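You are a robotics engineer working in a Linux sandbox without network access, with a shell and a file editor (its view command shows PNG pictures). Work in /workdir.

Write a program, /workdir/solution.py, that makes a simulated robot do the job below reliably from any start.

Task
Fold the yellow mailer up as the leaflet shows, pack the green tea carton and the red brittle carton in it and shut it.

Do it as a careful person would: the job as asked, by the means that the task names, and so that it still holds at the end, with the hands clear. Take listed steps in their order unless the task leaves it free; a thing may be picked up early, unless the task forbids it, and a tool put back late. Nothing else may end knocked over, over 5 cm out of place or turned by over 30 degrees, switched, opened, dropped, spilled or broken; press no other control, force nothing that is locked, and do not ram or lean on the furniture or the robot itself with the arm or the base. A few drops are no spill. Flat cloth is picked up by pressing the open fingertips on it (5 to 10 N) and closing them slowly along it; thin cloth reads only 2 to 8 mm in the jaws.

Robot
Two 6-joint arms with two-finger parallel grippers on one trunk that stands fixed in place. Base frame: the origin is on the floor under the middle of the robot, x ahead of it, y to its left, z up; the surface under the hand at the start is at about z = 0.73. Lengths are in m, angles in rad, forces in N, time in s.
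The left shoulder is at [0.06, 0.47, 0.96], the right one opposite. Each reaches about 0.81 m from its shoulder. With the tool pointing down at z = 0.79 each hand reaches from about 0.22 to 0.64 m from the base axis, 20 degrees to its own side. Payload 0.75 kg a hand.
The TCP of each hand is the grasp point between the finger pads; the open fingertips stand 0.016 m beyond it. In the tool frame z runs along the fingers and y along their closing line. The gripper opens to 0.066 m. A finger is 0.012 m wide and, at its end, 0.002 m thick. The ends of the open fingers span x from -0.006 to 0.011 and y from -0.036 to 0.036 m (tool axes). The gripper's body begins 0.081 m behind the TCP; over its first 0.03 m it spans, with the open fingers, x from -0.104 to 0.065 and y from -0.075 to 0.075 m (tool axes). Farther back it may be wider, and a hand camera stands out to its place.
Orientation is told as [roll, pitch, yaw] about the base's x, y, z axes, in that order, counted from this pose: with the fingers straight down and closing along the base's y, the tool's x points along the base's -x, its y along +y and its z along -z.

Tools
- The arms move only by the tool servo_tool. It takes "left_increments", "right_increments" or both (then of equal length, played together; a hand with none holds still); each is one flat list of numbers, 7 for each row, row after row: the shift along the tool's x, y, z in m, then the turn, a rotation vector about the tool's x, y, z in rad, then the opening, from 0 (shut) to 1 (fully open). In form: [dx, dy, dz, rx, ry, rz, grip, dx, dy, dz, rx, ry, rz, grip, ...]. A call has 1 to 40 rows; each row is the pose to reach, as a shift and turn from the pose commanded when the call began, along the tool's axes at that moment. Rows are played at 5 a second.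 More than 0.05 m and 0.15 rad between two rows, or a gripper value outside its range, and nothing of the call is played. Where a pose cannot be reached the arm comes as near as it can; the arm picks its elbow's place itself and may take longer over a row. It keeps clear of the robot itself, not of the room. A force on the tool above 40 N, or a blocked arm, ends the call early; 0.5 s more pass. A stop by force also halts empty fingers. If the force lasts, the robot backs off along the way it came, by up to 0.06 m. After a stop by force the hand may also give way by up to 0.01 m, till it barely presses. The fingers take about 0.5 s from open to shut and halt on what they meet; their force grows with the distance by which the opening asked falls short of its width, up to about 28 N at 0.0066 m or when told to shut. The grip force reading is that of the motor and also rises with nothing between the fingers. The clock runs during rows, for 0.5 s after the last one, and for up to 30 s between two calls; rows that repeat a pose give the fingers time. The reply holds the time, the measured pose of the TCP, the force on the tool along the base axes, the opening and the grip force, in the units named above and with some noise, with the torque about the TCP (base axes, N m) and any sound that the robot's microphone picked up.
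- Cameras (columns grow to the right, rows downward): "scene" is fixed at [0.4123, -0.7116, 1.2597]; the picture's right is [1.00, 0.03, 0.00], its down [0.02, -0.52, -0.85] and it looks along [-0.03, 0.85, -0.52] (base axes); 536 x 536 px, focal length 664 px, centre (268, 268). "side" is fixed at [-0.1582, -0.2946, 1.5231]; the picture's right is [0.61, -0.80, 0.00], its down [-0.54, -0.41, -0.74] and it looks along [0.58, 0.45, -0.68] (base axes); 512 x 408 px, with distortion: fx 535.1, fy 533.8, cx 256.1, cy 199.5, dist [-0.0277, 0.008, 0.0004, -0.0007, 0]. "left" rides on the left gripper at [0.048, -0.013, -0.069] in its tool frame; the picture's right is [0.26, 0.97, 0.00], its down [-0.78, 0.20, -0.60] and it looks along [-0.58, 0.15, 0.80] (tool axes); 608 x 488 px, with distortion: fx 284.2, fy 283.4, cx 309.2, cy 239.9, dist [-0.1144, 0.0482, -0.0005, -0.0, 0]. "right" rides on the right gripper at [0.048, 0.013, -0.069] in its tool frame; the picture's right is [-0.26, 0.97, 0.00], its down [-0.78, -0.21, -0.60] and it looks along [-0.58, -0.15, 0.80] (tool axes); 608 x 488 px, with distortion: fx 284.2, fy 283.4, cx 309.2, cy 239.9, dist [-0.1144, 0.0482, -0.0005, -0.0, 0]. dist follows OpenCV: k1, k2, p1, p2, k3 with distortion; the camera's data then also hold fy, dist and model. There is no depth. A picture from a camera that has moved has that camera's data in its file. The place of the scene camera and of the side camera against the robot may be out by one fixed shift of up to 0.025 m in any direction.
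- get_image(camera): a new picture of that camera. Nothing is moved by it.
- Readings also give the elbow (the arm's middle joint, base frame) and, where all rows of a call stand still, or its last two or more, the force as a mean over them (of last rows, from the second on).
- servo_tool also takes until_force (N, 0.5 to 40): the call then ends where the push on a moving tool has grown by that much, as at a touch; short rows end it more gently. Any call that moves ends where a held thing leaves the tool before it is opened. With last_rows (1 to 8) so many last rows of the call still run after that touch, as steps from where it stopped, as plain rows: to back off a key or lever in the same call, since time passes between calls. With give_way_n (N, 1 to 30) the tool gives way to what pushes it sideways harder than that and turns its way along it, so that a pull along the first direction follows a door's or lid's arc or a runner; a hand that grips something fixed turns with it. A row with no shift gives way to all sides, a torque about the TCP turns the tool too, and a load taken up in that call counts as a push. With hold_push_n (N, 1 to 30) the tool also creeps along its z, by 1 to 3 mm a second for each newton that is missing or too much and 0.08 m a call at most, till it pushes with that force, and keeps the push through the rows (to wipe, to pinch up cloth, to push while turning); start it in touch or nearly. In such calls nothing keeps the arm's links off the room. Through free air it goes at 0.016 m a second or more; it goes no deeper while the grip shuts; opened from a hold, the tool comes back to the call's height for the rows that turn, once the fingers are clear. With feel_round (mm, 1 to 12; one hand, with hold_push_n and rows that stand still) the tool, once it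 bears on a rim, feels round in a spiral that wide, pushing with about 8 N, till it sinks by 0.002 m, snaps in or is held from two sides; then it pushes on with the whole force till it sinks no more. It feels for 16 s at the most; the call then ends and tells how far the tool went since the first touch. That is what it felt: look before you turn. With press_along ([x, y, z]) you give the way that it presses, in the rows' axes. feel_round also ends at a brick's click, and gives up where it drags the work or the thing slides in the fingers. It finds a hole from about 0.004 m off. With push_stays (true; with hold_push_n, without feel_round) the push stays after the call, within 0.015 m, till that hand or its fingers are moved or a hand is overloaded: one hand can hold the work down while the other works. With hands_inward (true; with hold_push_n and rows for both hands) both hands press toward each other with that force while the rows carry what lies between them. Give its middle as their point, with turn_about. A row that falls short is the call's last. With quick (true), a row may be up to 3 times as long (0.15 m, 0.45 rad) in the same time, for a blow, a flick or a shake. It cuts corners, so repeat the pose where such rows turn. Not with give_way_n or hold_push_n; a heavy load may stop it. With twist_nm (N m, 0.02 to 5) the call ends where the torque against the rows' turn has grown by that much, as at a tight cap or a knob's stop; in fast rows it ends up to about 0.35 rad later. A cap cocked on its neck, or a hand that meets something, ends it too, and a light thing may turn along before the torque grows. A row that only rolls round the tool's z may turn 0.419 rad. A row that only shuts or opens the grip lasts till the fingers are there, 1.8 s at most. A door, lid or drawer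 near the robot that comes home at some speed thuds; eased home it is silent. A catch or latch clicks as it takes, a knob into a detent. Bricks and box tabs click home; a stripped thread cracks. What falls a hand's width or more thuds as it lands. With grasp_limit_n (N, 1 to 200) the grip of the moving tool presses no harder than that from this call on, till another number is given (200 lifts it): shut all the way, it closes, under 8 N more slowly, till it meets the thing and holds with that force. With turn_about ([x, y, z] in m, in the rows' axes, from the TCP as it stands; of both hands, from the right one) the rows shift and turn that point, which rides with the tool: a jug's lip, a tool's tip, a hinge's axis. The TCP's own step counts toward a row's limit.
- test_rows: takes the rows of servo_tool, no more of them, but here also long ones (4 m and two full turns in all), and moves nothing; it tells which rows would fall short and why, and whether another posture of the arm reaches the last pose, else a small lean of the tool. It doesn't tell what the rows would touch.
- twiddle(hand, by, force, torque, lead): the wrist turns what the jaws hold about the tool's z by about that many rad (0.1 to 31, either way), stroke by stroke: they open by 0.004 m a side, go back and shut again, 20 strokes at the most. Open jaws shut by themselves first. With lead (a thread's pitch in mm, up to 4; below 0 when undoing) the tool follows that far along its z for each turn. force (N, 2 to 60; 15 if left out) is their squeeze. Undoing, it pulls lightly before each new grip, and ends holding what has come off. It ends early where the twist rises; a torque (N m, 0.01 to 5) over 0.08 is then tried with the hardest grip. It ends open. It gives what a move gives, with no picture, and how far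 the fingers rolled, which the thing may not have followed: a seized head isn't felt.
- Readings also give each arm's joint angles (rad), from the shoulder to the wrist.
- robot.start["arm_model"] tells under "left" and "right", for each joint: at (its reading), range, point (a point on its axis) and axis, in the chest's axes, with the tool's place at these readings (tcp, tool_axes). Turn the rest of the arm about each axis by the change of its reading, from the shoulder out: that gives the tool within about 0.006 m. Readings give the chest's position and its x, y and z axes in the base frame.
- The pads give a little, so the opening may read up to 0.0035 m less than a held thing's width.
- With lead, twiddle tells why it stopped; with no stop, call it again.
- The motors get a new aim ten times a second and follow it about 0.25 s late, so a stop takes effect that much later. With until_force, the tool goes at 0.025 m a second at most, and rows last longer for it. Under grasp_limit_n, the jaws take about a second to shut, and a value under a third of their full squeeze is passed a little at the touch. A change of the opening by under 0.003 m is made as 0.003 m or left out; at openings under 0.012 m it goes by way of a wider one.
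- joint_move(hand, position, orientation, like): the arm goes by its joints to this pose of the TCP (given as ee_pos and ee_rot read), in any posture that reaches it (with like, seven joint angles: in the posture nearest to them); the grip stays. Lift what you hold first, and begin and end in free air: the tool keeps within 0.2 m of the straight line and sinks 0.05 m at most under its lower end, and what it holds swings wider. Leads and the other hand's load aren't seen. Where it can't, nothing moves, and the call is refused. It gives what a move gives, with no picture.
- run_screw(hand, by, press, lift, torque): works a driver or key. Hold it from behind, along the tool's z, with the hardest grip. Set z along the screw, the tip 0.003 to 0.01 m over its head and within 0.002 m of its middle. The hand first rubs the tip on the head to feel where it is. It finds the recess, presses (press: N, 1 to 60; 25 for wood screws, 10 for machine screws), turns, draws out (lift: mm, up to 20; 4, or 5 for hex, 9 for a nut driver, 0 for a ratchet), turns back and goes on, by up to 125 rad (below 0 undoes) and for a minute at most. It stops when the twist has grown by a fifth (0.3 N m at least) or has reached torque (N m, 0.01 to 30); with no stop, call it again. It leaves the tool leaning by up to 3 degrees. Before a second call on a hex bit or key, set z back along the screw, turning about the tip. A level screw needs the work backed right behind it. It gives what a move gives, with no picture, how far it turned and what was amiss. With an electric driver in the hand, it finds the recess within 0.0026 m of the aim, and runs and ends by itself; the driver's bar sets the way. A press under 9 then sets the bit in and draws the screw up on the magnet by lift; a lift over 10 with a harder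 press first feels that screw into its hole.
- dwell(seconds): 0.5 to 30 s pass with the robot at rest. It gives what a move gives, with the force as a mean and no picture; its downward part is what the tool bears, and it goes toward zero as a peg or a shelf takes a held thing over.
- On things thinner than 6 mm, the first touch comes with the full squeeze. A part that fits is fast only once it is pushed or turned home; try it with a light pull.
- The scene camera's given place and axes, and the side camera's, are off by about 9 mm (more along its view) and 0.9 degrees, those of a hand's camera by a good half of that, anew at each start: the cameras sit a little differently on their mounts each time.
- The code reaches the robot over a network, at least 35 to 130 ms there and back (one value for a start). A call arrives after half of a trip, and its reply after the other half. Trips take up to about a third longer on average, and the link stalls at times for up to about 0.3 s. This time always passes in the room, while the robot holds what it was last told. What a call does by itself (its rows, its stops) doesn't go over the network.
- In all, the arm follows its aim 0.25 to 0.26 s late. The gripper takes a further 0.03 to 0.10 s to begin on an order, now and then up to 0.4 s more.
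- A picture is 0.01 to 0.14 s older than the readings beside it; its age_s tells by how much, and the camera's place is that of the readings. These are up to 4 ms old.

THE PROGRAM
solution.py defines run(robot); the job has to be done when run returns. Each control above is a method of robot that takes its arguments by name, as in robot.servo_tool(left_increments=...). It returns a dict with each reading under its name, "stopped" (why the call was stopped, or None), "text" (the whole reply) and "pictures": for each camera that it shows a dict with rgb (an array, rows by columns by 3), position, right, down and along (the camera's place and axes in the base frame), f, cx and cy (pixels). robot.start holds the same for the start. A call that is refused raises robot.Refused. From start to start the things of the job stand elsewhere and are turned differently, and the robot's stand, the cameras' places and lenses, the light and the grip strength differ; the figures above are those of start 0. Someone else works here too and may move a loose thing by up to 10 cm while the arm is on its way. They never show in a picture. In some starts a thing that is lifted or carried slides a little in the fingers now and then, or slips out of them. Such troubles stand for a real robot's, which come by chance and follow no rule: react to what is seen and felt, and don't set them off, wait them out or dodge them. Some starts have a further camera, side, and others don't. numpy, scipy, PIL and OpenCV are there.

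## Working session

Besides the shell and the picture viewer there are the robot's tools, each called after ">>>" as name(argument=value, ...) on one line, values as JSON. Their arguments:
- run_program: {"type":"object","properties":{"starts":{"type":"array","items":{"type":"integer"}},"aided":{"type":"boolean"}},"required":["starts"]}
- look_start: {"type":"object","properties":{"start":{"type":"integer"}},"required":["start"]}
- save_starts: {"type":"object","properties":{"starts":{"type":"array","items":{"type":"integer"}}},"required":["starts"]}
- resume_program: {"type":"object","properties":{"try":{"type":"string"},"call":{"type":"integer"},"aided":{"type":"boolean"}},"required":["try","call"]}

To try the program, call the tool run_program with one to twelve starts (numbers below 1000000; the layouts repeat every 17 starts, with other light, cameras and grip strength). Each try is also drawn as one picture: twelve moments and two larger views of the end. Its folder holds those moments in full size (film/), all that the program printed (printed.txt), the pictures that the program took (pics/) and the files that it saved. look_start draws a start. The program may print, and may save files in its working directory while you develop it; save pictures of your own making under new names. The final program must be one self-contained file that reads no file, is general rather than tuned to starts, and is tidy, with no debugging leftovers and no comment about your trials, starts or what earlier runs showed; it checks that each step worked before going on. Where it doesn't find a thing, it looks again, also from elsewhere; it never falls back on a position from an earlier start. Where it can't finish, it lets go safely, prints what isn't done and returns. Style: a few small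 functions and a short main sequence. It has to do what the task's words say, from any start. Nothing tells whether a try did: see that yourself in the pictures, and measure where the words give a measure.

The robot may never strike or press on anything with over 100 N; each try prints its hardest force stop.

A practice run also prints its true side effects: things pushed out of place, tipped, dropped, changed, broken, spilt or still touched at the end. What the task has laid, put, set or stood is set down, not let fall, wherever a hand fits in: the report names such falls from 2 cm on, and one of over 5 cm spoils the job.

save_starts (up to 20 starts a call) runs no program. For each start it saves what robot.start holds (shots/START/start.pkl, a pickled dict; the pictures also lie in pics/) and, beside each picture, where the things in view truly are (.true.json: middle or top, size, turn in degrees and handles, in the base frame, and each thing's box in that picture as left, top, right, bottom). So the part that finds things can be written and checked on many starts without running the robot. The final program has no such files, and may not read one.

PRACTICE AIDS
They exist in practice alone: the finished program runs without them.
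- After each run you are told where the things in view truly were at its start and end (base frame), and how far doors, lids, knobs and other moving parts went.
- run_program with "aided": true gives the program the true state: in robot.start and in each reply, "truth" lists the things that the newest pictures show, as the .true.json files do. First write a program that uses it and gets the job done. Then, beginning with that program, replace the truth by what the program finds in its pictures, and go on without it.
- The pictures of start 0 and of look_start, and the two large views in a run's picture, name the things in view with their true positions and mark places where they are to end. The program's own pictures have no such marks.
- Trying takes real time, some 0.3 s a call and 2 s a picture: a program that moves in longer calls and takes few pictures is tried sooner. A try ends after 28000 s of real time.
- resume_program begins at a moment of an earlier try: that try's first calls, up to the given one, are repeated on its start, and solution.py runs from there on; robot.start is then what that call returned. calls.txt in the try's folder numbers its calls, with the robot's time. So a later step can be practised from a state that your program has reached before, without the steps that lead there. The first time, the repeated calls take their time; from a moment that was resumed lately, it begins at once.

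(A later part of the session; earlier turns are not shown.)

```bash
cd /workdir && cat p/c_see.py
```

```text
# ---------------------------------------------------------------- seeing the mailer

NAMES = list(PANELS)
Edges = namedtuple('Edges', 'panel points outward joins')
Fit = namedtuple('Fit', 'score share place angles cameras information')


def lineage(name):
    return lineage(PANELS[name].parent) + [name] if name else []


def sides_of(outline):
    """Start, end and outward normal of each side of an outline."""
    starts = np.array(outline, float)
    ends = np.roll(starts, -1, axis=0)
    turning = np.sign(np.sum(starts[:, 0] * ends[:, 1] - starts[:, 1] * ends[:, 0]))
    return starts, ends, unit(ends - starts)[:, ::-1] * (turning, -turning)


def make_edges(spacing=4):
    """Points along the panels' outlines and the floor's slots, with the panel that each is joined to."""
    slots = [[(a * 18, b * 84.3), (a * 41.3, b * 84.3), (a * 41.3, b * 89.2), (a * 18, b * 89.2)]
             for a in (1, -1) for b in (1, -1)]
    loops = [(index, panel.outline, 1) for index, panel in enumerate(PANELS.values())] + [(0, slot, -1) for slot in slots]
    found = []
    for index, outline, sign in loops:
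        for start, end, normal in zip(*sides_of(outline)):
            count = int(np.linalg.norm(end - start) / spacing)
            for point in start + np.outer((np.arange(count) + 0.5) / max(count, 1), end - start):
                beyond = [other for other, panel in enumerate(PANELS.values())
                          if cv2.pointPolygonTest(np.float32(panel.outline), tuple(point + 0.7 * normal), False) > 0]
                joins = -2 if sign < 0 else beyond[0] if beyond else -1
                found.append((index, np.r_[point, BOARD / 2] / 1000, np.r_[sign * normal, 0], joins))
    return Edges(*map(np.array, zip(*found)))


EDGES = make_edges()
HULLS = [sides_of(cv2.convexHull(np.float32(panel.outline))[:, 0] / 1000) for panel in PANELS.values()]
HANGS_ON = np.array([[crease in lineage(name) for crease in CREASES] for name in NAMES])


def first_hit(frames, eye, points):
    """Along the ray to each point: how far behind the point the first panel lies, and which it is."""
    parts = np.full((len(NAMES), len(points)), np.inf)
    for name, frame in frames.items():
        index = NAMES.index(name)
        starts, _, normals = HULLS[index]
        origin, rays = apply(inv(frame), eye), (points - eye) @ frame[:3, :3]
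        part = (BOARD / 2000 - origin[2]) / (rays[:, 2] + 1e-12)
        spots = origin[:2] + part[:, None] * rays[:, :2]
        inside = (spots @ normals.T < np.sum(starts * normals, axis=1)).all(axis=1) & (part > 0)
        parts[index, inside] = part[inside]
    behind = (parts.min(axis=0) - 1) * np.linalg.norm(points - eye, axis=1)
    return behind, np.where(np.isfinite(behind), parts.argmin(axis=0), -3)


def disc(radius):
    return cv2.getStructuringElement(cv2.MORPH_ELLIPSE, (2 * radius + 1, 2 * radius + 1))


class View:
    """A picture, what its pixels show, the pose of its camera and the doubt in that pose."""

    def __init__(self, picture, frame, doubt):
        self.frame, self.doubt = frame, np.repeat(doubt, 3)
        self.focal = np.array([picture['f'], picture.get('fy', picture['f'])])
        self.centre, self.distortion = np.array([picture['cx'], picture['cy']]), picture.get('dist', [0] * 5)
        rgb = np.float32(picture['rgb'])
        smooth = cv2.GaussianBlur(rgb, (0, 0), 1.2)
        self.red, self.green, self.blue = np.moveaxis(smooth / (smooth.sum(axis=2, keepdims=True) + 12), 2, 0)
        self.yellow = (self.green - self.blue > 0.17) & (self.red > self.green - 0.06)
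        grey = np.uint8((np.abs(self.red - self.blue) < 0.11) & (np.abs(self.red - self.green) < 0.1))
        self.hidden = cv2.dilate(cv2.morphologyEx(grey, cv2.MORPH_OPEN, disc(5)), disc(4)) > 0
        yellowness = cv2.GaussianBlur(rgb[..., 1] - rgb[..., 2], (0, 0), 0.8)
        weight = cv2.dilate(np.uint8(self.yellow), disc(2)) * ~self.hidden / (cv2.dilate(yellowness, disc(3)).clip(0) + 15)
        self.slopes = np.dstack([cv2.Sobel(yellowness, -1, *way) / 4 * weight for way in ((1, 0), (0, 1))])

    def project(self, points, frame=None):
        """Pixels of points in the base frame; far outside the picture for those not ahead of the camera."""
        local = apply(inv(self.frame if frame is None else frame), points)
        flat = local[..., :2] / np.maximum(local[..., 2:], 1e-4)
        square = np.sum(flat ** 2, axis=-1, keepdims=True).clip(0, 4)
        k1, k2, p1, p2, _ = self.distortion
        flat = flat * (1 + k1 * square + k2 * square ** 2 + 2 * flat.clip(-2, 2) @ [[p2], [p1]]) + square * [p2, p1]
        return (flat * self.focal + self.centre).clip(-9000, 9000)

    def sample(self, image, pixels, outside=0):
        pixels = np.float32(pixels)
        return cv2.remap(np.float32(image) if image.dtype == bool else image, pixels.reshape(-1, *pixels.shape[-2:]),
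                         None, cv2.INTER_LINEAR, borderValue=outside).reshape(*pixels.shape[:-1], *image.shape[2:])

    def outline(self, frames, camera):
        """The mailer's edges that the camera should show: panel, place, outward direction and more."""
        eye = camera[:3, 3]
        edges = Edges(*(column[np.isin(EDGES.panel, [NAMES.index(name) for name in frames])] for column in EDGES))
        every = np.array([frames.get(name, np.zeros((4, 4))) for name in NAMES])
        stack = every[edges.panel]
        points = np.einsum('nij,nj->ni', stack[:, :3, :3], edges.points) + stack[:, :3, 3]
        outward, faces = np.einsum('nij,nj->ni', stack[:, :3, :3], edges.outward), stack[:, :3, 2]
        rays, along = unit(points - eye), np.cross(faces, outward)
        across, facing = unit(np.cross(along, rays)), np.sum(faces * rays, axis=1)
        across *= np.sign(np.sum(across * outward, axis=1))[:, None]
        behind, met = first_hit(frames, eye, points + 0.0035 * across)
        crease = edges.joins >= 0
        shown = (first_hit(frames, eye, points - 0.0015 * outward)[0] > -0.002) & (np.abs(facing) > 0.1)
        shown &= (edges.joins == -2) | (behind > 0.003)
        shown &= ~crease | (facing * np.sum(every[edges.joins, :3, 2] * rays, axis=1) < 0)
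        points = points + BOARD / 2000 * np.where(crease[:, None], across, -np.sign(facing)[:, None] * faces)
        either = (met >= 0) & (edges.joins != -2) & (crease | (np.sum(outward * rays, axis=1) > -0.2))
        shown &= self.sample(self.hidden, self.project(points, camera), 1) < 0.1
        return [column[shown] for column in (edges.panel, points, across, along, either)]

    def match(self, frames, camera, reach):
        """Seeks each edge within reach (m) in the picture.

        Gives the panels, the points, how the pixel miss changes as a point moves, the miss, the pixels
        per metre, each edge's weight and how clearly it was found.
        """
        panels, points, across, along, either = self.outline(frames, camera)
        if not len(points):
            return panels, points, points, *np.zeros((4, 0))
        pixels = self.project(points, camera)
        change = np.stack([self.project(points + step, camera) - pixels for step in np.eye(3) * 1e-4], axis=2) / 1e-4
        tangent = np.einsum('nij,nj->ni', change, along)
        normal = unit(tangent)[:, ::-1] * (1, -1)
        scale = np.einsum('ni,nij,nj->n', normal, change, across)
        normal, scale = normal * np.sign(scale)[:, None], np.abs(scale)
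        window = np.clip(reach * scale, 1.5, 45)[:, None]
        steps = np.arange(-1.3 * window.max() - 1, 1.3 * window.max() + 1, 0.6)
        slopes = self.sample(self.slopes, pixels[:, None] + steps[:, None] * normal[:, None])
        drop = -np.sum(slopes * normal[:, None], axis=2)
        drop = np.where(either[:, None], np.abs(drop), drop.clip(0)) * (drop / (np.linalg.norm(slopes, axis=2) + 1e-6)) ** 6
        peaks = (drop >= np.roll(drop, 1, axis=1)) & (drop >= np.roll(drop, -1, axis=1))
        clear = peaks * np.clip((drop - 0.03) / np.where(either, 0.08, 0.2)[:, None], 0, 1) * np.exp(-(steps / window) ** 2)
        best, rows = (clear * (1 + drop)).argmax(axis=1).clip(1, len(steps) - 2), np.arange(len(points))
        before, peak, after = (drop[rows, best + side] for side in (-1, 0, 1))
        miss = steps[best] + 0.3 * np.clip((before - after) / np.minimum(before - 2 * peak + after, -1e-6), -1, 1)
        weight = np.minimum(1, np.linalg.norm(tangent, axis=1) * 0.004 / 6)
        return panels, points, np.einsum('ni,nij->nj', normal, change), miss, scale, weight, clear[rows, best]


def rate(views, cameras, frames, reach):
    """How well the pictures bear out the mailer's edges, and the share of them that is found."""
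    matches = [view.match(frames, camera, reach) for view, camera in zip(views, cameras)]
    found, sought = sum(match[5] @ match[6] for match in matches), sum(match[5].sum() for match in matches)
    return found - 0.3 * sought, found / (sought + 5)


def fit(views, place, angles, doubt, reaches, unknown=()):
    """Fits the mailer's place, its creases and the cameras' poses to the edges in the views.

    The doubt is that of the place (6 numbers) and of the creases; panels on unknown creases are left out.
    """
    spread = np.concatenate([doubt] + [view.doubt for view in views])
    state, first = np.zeros(len(spread)), len(doubt)

    def model():
        bent = {name: angles[name] + np.degrees(change) for name, change in zip(CREASES, state[6:])}
        frames = panel_frames(moved(place, state[:6]), bent)
        cameras = [moved(view.frame, change) for view, change in zip(views, state[first:].reshape(-1, 6))]
        return bent, frames, {name: frames[name] for name in NAMES if not set(lineage(name)) & set(unknown)}, cameras
    for reach in reaches:
        _, frames, known, cameras = model()
        hinges = np.array([apply(frames[name], np.r_[PANELS[name].hinge, BOARD / 2] / 1000) for name in CREASES])
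        axes = np.array([frames[name][:3, :3] @ PANELS[name].axis for name in CREASES])
        blocks = []
        for index, (view, camera) in enumerate(zip(views, cameras)):
            panels, points, sense, miss, scale, weight, clear = view.match(known, camera, reach)
            rows = np.zeros((len(points), len(state)))
            rows[:, :6] = np.c_[sense, np.cross(points - frames['floor'][:3, 3], sense)]
            rows[:, 6:first] = np.einsum('ni,nci->nc', sense, np.cross(axes, points[:, None] - hinges)) * HANGS_ON[panels]
            rows[:, first + 6 * index:][:, :6] = -np.c_[sense, np.cross(points - camera[:3, 3], sense)]
            noise = np.hypot(0.4, scale * reach / 4)
            blocks.append((rows / noise[:, None], miss / noise, weight * np.sqrt(clear) / 3))
        rows, misses, weights = (np.concatenate(column) for column in zip(*blocks))
        change = np.zeros(len(state))
        for _ in range(6):
            weighted = rows.T * weights / (1 + (misses - rows @ change) ** 2)
            information = weighted @ rows + np.diag(spread ** -2.)
            change = np.linalg.solve(information, weighted @ misses - state / spread ** 2)
        state += change
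    bent, frames, known, cameras = model()
    score, share = rate(views, cameras, known, 0.002)
    return Fit(score - np.sum((state / spread) ** 2) / 2, share, frames['floor'], bent, cameras, information)


def seek(views, angles):
    """The place on the table at which the mailer, folded as it is, covers the most yellow."""
    lattice = np.mgrid[-117:290:18, -225:226:18].reshape(2, -1).T
    points = []
    for name, frame in panel_frames(np.eye(4), angles).items():
        starts, _, normals = HULLS[NAMES.index(name)]
        inside = (lattice / 1000 @ normals.T < np.sum(starts * normals, axis=1)).all(axis=1)
        points += list(apply(frame, np.pad(lattice[inside] / 1000, ((0, 0), (0, 1)))))
    votes = [np.float32(2 * view.yellow - 1) * ~view.hidden for view in views]
    best = (0, 0.36, 0.14, 0)
    for shifts, turns in ((np.linspace(-0.18, 0.18, 19), np.arange(-90, 91, 10)), (np.linspace(-0.02, 0.02, 9), np.arange(-10, 11, 2))):
        spots = np.array([(best[1] + x, best[2] + y, 0) for x in shifts for y in shifts])
        found = []
        for degrees in best[3] + turns:
            spread = spots[:, None] + apply(on_table(0, 0, degrees), points)
            cover = sum(view.sample(vote, view.project(spread)).mean(axis=1) for view, vote in zip(views, votes))
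            found.append((cover.max(), *spots[cover.argmax(), :2], degrees))
        best = max(found)
    if best[0] < 0.1:
        raise Trouble('the mailer is not in sight')
    return on_table(*best[1:])


# ---------------------------------------------------------------- seeing the table and the cartons

GRID_STEP = 0.003
GRID = np.mgrid[0.1:0.85:GRID_STEP, -0.35:0.75:GRID_STEP].transpose(1, 2, 0)
Carton = namedtuple('Carton', 'name side size')
CARTONS = (Carton('red brittle carton', 'right', np.array([0.110, 0.042, 0.017])),
           Carton('green tea carton', 'left', np.array([0.105, 0.044, 0.019])))


def from_above(view, mask, height=0.):
    """A mask of the picture, laid out over the grid at a height above the table."""
    return view.sample(mask, view.project(np.dstack([GRID, np.full(GRID.shape[:2], TABLE + height)]))) > 0.5


def carton_mask(view, carton):
    if carton.name.startswith('red'):
        mask = view.red - 2 * view.green + view.blue > 0.24
    else:
        mask = (view.green - view.red > 0.13) & (view.green > view.blue - 0.02)
    return cv2.morphologyEx(np.uint8(mask), cv2.MORPH_OPEN, disc(1))


def free_table(views, place):
    """The grid's cells that some view shows as bare table, or as covered by a carton or the blank alone."""
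    free = np.zeros(GRID.shape[:2], np.uint8)
    for view in views:
        wood = ~view.hidden & ~view.yellow & (view.red - view.blue > 0.11) & (view.red - view.green > 0.04)
        free |= from_above(view, wood | (carton_mask(view, CARTONS[0]) | carton_mask(view, CARTONS[1])).astype(bool))
    for panel in PANELS.values():
        corners = apply(place, np.pad(np.array(panel.outline) / 1000, ((0, 0), (0, 1))))[:, :2]
        cv2.fillPoly(free, [np.int32((corners - GRID[0, 0]) / GRID_STEP)[:, ::-1]], 1)
    return cv2.morphologyEx(free, cv2.MORPH_CLOSE, disc(2))


def carton_corners(carton, place):
    return apply(place, np.mgrid[-0.5:1, -0.5:1, 0:2].reshape(3, -1).T * carton.size)


def fit_carton(view, carton, mask, place):
    """Fits the carton's silhouette to the patch of its colour. Gives the mean miss (m) and the place."""
    corners = view.project(carton_corners(carton, place))
    near = cv2.fillConvexPoly(np.zeros_like(mask), cv2.convexHull(np.int32(corners)), 1)
    count, labels = cv2.connectedComponents(mask)
    pixels = np.argwhere(np.isin(labels, np.unique(labels[(near & mask) > 0])))[:, ::-1]
    if len(pixels) < 40:
        return np.inf, place
    ways = np.array([(np.cos(turn), np.sin(turn)) for turn in np.linspace(0, 2 * np.pi, 48, endpoint=False)])
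    outermost = pixels[(pixels @ ways.T).argmax(axis=0)]
    cut_off = view.sample(view.hidden, outermost + 3 * ways, 1) > 0.5
    scale = view.focal[0] / np.linalg.norm(place[:3, 3] - view.frame[:3, 3])

    def misses(change):
        model = view.project(carton_corners(carton, moved(place, np.r_[change[:2], 0, 0, 0, change[2]])))
        miss = (np.sum(outermost * ways, axis=1) + 0.5 - (model @ ways.T).max(axis=0)) / scale
        return np.where(cut_off, miss.clip(0), miss)
    change = least_squares(misses, np.zeros(3), x_scale=(1, 1, 20), loss='soft_l1', f_scale=0.001).x
    miss = np.abs(misses(change)).mean() + 0.006 * cut_off.mean() + 0.7 / scale
    return miss, moved(place, np.r_[change[:2], 0, 0, 0, change[2]])


def find_carton(views, carton, height=0.):
    """The carton's place (the middle of its underside) if it lies flat at this height, else None."""
    found = [(0.008, None)]
    for view in views:
        mask = carton_mask(view, carton)
        plan = cv2.morphologyEx(np.uint8(from_above(view, mask > 0, height + carton.size[2] / 2)), cv2.MORPH_CLOSE, disc(3))
        for contour in cv2.findContours(plan, cv2.RETR_EXTERNAL, cv2.CHAIN_APPROX_SIMPLE)[0]:
            middle, (width, length), degrees = cv2.minAreaRect(contour[..., ::-1].copy())
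            if 0.06 < max(width, length) * GRID_STEP < 0.17 and 0.025 < min(width, length) * GRID_STEP < 0.1:
                start = on_table(*GRID[0, 0] + np.array(middle) * GRID_STEP, degrees + 90 * (length > width))
                found.append(fit_carton(view, carton, mask, pose((0, 0, height)) @ start))
    return min(found, key=lambda candidate: candidate[0])[1]
```

```bash
cd /workdir && cat p/dev.py p/x11.py p/x9.py p/x6.py rep.py; cat mkp; wc -l sim.py
```

```text
# ---- development helpers
import pickle, time, os
np.set_printoptions(precision=1, suppress=True, linewidth=200)
class Spy:
    "counts calls and logs pictures"
    def __init__(s, robot, n=0): s.r = robot; s.start = robot.start; s.Refused = robot.Refused; s.n = n; s.known = {}; s.pics = []; s.note(robot.start); s.t0 = time.time()
    def note(s, r):
        s.fresh = [t['name'] for t in r.get('truth', [])]
        for t in r.get('truth', []): s.known[t['name']] = t
    def __getattr__(s, k):
        def f(**kw):
            r = getattr(s.r, k)(**kw); s.n += 1; s.note(r)
            if k == 'get_image': s.pics = (s.pics + [(kw['camera'], r['pictures'][kw['camera']])])[-4:]
            extra = [l for l in r['text'].split('\n') if l and not l.startswith(('t:', 'left_', 'right_', 'chest', 'left joints', 'right joints'))]
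            if extra and k != 'get_image': print('TEXT', s.n, extra)
            return r
        return f
def short(n): return ''.join(w[0] for w in n.split()).upper() if ' ' in n else n
def use_truth(cell, place=True):
    K = cell.robot.known; m = K['yellow mailer']
    if place: cell.place = on_table(*m['centre'][:2], m['yaw'] + 90)
    for n in CREASES:
        if 'yellow mailer ' + n in K: cell.angles[n] = K['yellow mailer ' + n]['now']
def say(cell, label='', side=None):
    K = cell.robot.known; m = K.get('yellow mailer'); s = ''
    if side:
        a = cell.arms[side]; t = [.003, 0, .016]; p = apply(inv(cell.place) @ a.where(), t)*1000
        s = f"tip {p} err {p - apply(inv(cell.place) @ a.forward(a.goal), t)*1000} w {a.width*1000:.0f}"
    ang = ' '.join(f"{short(n)}{'' if 'yellow mailer '+n in cell.robot.fresh else '?'} {K['yellow mailer '+n]['now']:.{int(abs(K['yellow mailer '+n]['now']) < 10)}f}" for n in CREASES if abs(K.get('yellow mailer '+n, {'now': 0})['now']) > 0.45)
    print(cell.robot.n, f"t{cell.reply['t']:.0f}", label, s, m and f"| {np.array(m['centre'][:2])*1000} {m['yaw']+90:.0f}{' tilt %.0f' % m['tilt'] if m['tilt'] > .5 else ''} |", ang, flush=True)
def keep(cell, name):
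    if 'dump' in dir(type(cell.robot.r)): return
    d = {k: v for k, v in cell.__dict__.items() if k not in ('robot', 'arms')}
    pickle.dump((d, {h: a.__dict__ for h, a in cell.arms.items()}, cell.robot.n, cell.robot.known), open(name + '.state', 'wb')); print('STATE', name, 'at call', cell.robot.n)
def back(robot, path):
    d, arms, n, known = pickle.load(open(path, 'rb')); cell = Cell.__new__(Cell); cell.__dict__.update(d); cell.arms = {}
    for h in arms: cell.arms[h] = Arm.__new__(Arm); cell.arms[h].__dict__.update(arms[h])
    cell.robot = Spy(robot, n); cell.robot.known = {**known, **cell.robot.known}
    return cell


def from_old(robot, path, n):
    d = pickle.load(open(path, 'rb')); st = pickle.load(open(f'/workdir/shots/{n}/start.pkl', 'rb'))
    class R: start = st
    cell = Cell(R); cell.robot = Spy(robot, d['n']); cell.reply = d['last']; cell.robot.note(d['last'])
    for h, a in cell.arms.items():
        a.read(d['last']); a.offsets = d['off'][h]; a.mount = d['mount'][h]; a.command = d['cmd'][h]; a.goal = a.solve(a.command, a.joints)[0] + a.offsets; a.grip = d['grip'][h]
    cell.place = d['M']; return cell
def peek(cell, *cams, label='peek'):
    for c in cams: cell.robot.get_image(camera=c)
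    say(cell, label)
def logged(cell, views, loose, found):
    K = cell.robot.known; m = K.get('yellow mailer'); T = {n: K['yellow mailer '+n]['now'] for n in CREASES if 'yellow mailer '+n in K}
    pics = [(c, {**p, 'rgb': cv2.imencode('.png', p['rgb'])[1]}) for c, p in cell.robot.pics[-len(views):]]
    pickle.dump(dict(pics=pics, frames=[v.frame for v in views], doubts=[v.doubt[[0, 3]] for v in views], place=cell.place, angles=cell.angles, loose=loose, truth=T, m=m, found=tuple(found[:5])), open('/tmp/survey.pkl' if 'dump' in dir(type(cell.robot.r)) else f'survey{cell.robot.n:03d}.pkl', 'wb'))
    ang = ' '.join(f"{short(n)} {a:.0f}" + (f"({T[n]:.0f})" if n in T and abs(T[n]-a) > 2.5 else '') for n, a in found.angles.items() if abs(a) > 3 or abs(T.get(n, 0)) > 3)
    p = np.r_[found.place[:2, 3]*1000, heading(found.place)]
    print(cell.robot.n, f'  SEE {found.score:.0f} {found.share:.2f}', p, 'moved', p - np.r_[cell.place[:2, 3]*1000, heading(cell.place)], m and f"vs true {p - np.r_[np.array(m['centre'][:2])*1000, m['yaw']+90]}", ang, flush=True)
def quiet():
    import sys
    if 'sim' not in sys.modules: sys.stdout = open('log.txt', 'w', buffering=1)
def run(robot):
    quiet()
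    cell = Cell(Spy(robot)); calibrate(cell); keep(cell, 'cal')
    far = max(apply(cell.place, np.pad(np.array(panel.outline) / 1000, ((0, 0), (0, 1))))[:, 0].max() for panel in PANELS.values())
    drag(cell, on_table(np.clip(far - 0.29, 0.30, 0.36), 0.12, 0))
    cell.move(right=press(cell, 'right', 180, 115, -60, 38, 90)); say(cell, 'hold', 'right')
    for force in (8, 11, 14):
        pry(cell, 'left lid wing', (187, 138), -90, force)
        if cell.angles['left lid wing'] > 8: break
    keep(cell, 'wing')
    cell.move(right=away(cell, 'right') + press(cell, 'right', -25, 70, -72, 45, -90)); say(cell, 'hold', 'right')
    swing_lid(cell, 100, 4); cell.angles['back wall'] = 55; survey(cell, 'left', 'back wall'); keep(cell, 'lid')
    cell.move(right=away(cell, 'right', .12))
    drag(cell, on_table(0.367, 0.12, 0))
    cell.move(left=[key('left', cell.place, (-120, 25, 100), 0, 4, 180, 1, 1, step=None)])
    cell.move(right=press(cell, 'right', 28, 73, -85, 45, 180)); say(cell, 'hold', 'right'); keep(cell, 'held')
    for force in (13, 16, 19):
        pry(cell, 'front wall', (-121, -35), 0, force)
        if cell.angles['front wall'] > 5: break
    keep(cell, 'pried')
    push_front_wall(cell, 158, 6); cell.angles['front wall'] = 85; survey(cell, 'left', 'front wall'); keep(cell, 'front')
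def look(cell, label='look', cams=()):
    use_truth(cell); say(cell, label)
def contacts():
    import mujoco
    m, d = r.m, r.d; f = np.zeros(6); out = {}
    for i, (a, b) in enumerate(d.contact.geom):
        mujoco.mj_contactForce(m, d, i, f); k = m.geom(a).name + '/' + m.geom(b).name
        o = out.setdefault(k, [0, 0]); o[0] += f[0]; o[1] = o[1] + f[0]*apply(inv(cell.place), d.contact.pos[i])*1000
    print('   C', {k: (round(v[0], 1), (v[1]/v[0]).round().tolist()) for k, v in out.items() if v[0] > .3})


def look(cell, label='look', cams=('scene', 'left', 'right')):
    for c in cams: cell.robot.get_image(camera=c)
    use_truth(cell); say(cell, label)
def s0(cell):
    drag(cell, on_table(0.33, 0.09, 0), 25); look(cell, 'dragged', ('scene',))
    cell.move(right=press(cell, 'right', 180, 115, -60, 38, 90)); say(cell, 'hold', 'right')
    pry(cell, 'left', (187, 138), (187, 82), -90, 48, 8); look(cell, 'wing', ('scene', 'left')); keep(cell, 'wing')
def s1(cell):
    cell.move(right=away(cell, 'right') + press(cell, 'right', -35, 70, -65, 45, -90)); say(cell, 'hold', 'right')
    swing_lid(cell, 100, 4); look(cell, 'lid'); keep(cell, 'lid')
def s2(cell):
    cell.move(right=away(cell, 'right', .12))
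    drag(cell, on_table(0.367, 0.09, 0), 0); look(cell, 'dragged', ('scene',))
    cell.move(left=[key('left', cell.place, (-120, 25, 100), 0, 4, 180, 1, 1, step=None)])
    cell.move(right=press(cell, 'right', 28, 73, -85, 45, 180)); say(cell, 'hold', 'right'); keep(cell, 'held')
def s3(cell):
    pry(cell, 'left', (-121, -35), (-56.5, -35), 0, 48, 15); look(cell, 'pried', ('scene', 'left')); assert cell.angles['front wall'] > 10
    push_front_wall(cell, 155, 5); look(cell, 'front'); keep(cell, 'front')
def s4(cell):
    cell.move(right=away(cell, 'right', .1) + press(cell, 'right', 5, 175, -90, 45, -90, 1)); say(cell, 'hold', 'right')
    cell.move(left=[key('left', cell.place, (20, 200, 130), -90, 40, -140, step=None)])
    push_back_wall(cell, 152, 5); look(cell, 'back'); keep(cell, 'walls')
def s5(cell, side):
    o = OTHER[side]
    cell.move(**{o: away(cell, o, .1) + take_front_wall(cell, o)}); say(cell, 'pinch', o); look(cell, 'pinched', ('scene',)); cell.held = cell.place
    for end in ('front', 'back'): push_ear(cell, side, end, 156, 4); say(cell, end, side)
    look(cell, 'ears'); keep(cell, side + '_ears')
def s6(cell, side):
    raise_side(cell, side, 3); look(cell, 'raised'); keep(cell, side + '_raised')
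def s7(cell, side):
    roll_side(cell, side); look(cell, 'rolled'); keep(cell, side + '_done')
def run(robot):
    cell = back(robot, '/workdir/runs/027_start9/left_raised.state')
    s7(cell, 'left')
"replica harness: python3 rep.py experiment.py 'code'"
import sim, sys, glob
for f in sorted(glob.glob('/workdir/p/[a-w]_*.py')) + ['/workdir/p/dev.py', sys.argv[1]]: exec(compile(open(f).read(), f, 'exec'))
def new(n=9, **k):
    global r, cell
    r = sim.Robot(n, **k); cell = Cell(Spy(r)); use_truth(cell); return cell
def save(name): pickle.dump((r.dump(), {h: a.__dict__ for h, a in cell.arms.items()}, {k: v for k, v in cell.__dict__.items() if k not in ('robot', 'arms')}), open(f'/workdir/v/{name}.rep', 'wb'))
def load(name, **k):
    new(**k); x, arms, d = pickle.load(open(f'/workdir/v/{name}.rep', 'rb')); r.load(x); cell.__dict__.update(d); cell.robot.note(r.start)
    for h in arms: cell.arms[h].__dict__.update(arms[h])
    return cell
def setup(place=(.367, .09, 0), latch=(), **ang):
    new(place=place); full = {short(n): n for n in CREASES}
    for h in latch:
        for n, a in (('outer wall', 90), ('wall top', 90), ('inner wall', 90), ('front ear', 90), ('back ear', 90)): ang.setdefault(short(h + ' ' + n), a)
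        r.d.eq_active[r.m.equality(h + ' tab').id] = 1
    for k, a in ang.items():
        i = r.names.index(full[k]); r.d.qpos[r.ci[i]] = np.radians(a); r.rest[:, i] = np.radians(a)
    r.step(.5); cell.robot.note(r.reply()); use_truth(cell); r.hits = {}
sheet = dict(n=250)
def hits(): print("   HITS", {k: round(float(v), 1) for k, v in r.hits.items()}); r.hits = {}
try: exec(sys.argv[2])
finally:
    if r.frames: r.sheet(**sheet)
    else: cv2.imwrite('/workdir/v/s.png', np.zeros((8, 8, 3), 'u1'))
    hits()
#!/bin/bash
cd /workdir; cat p/[a-w]_*.py p/dev.py "$@" > solution.py; python3 -m py_compile solution.py; date
196 sim.py
```

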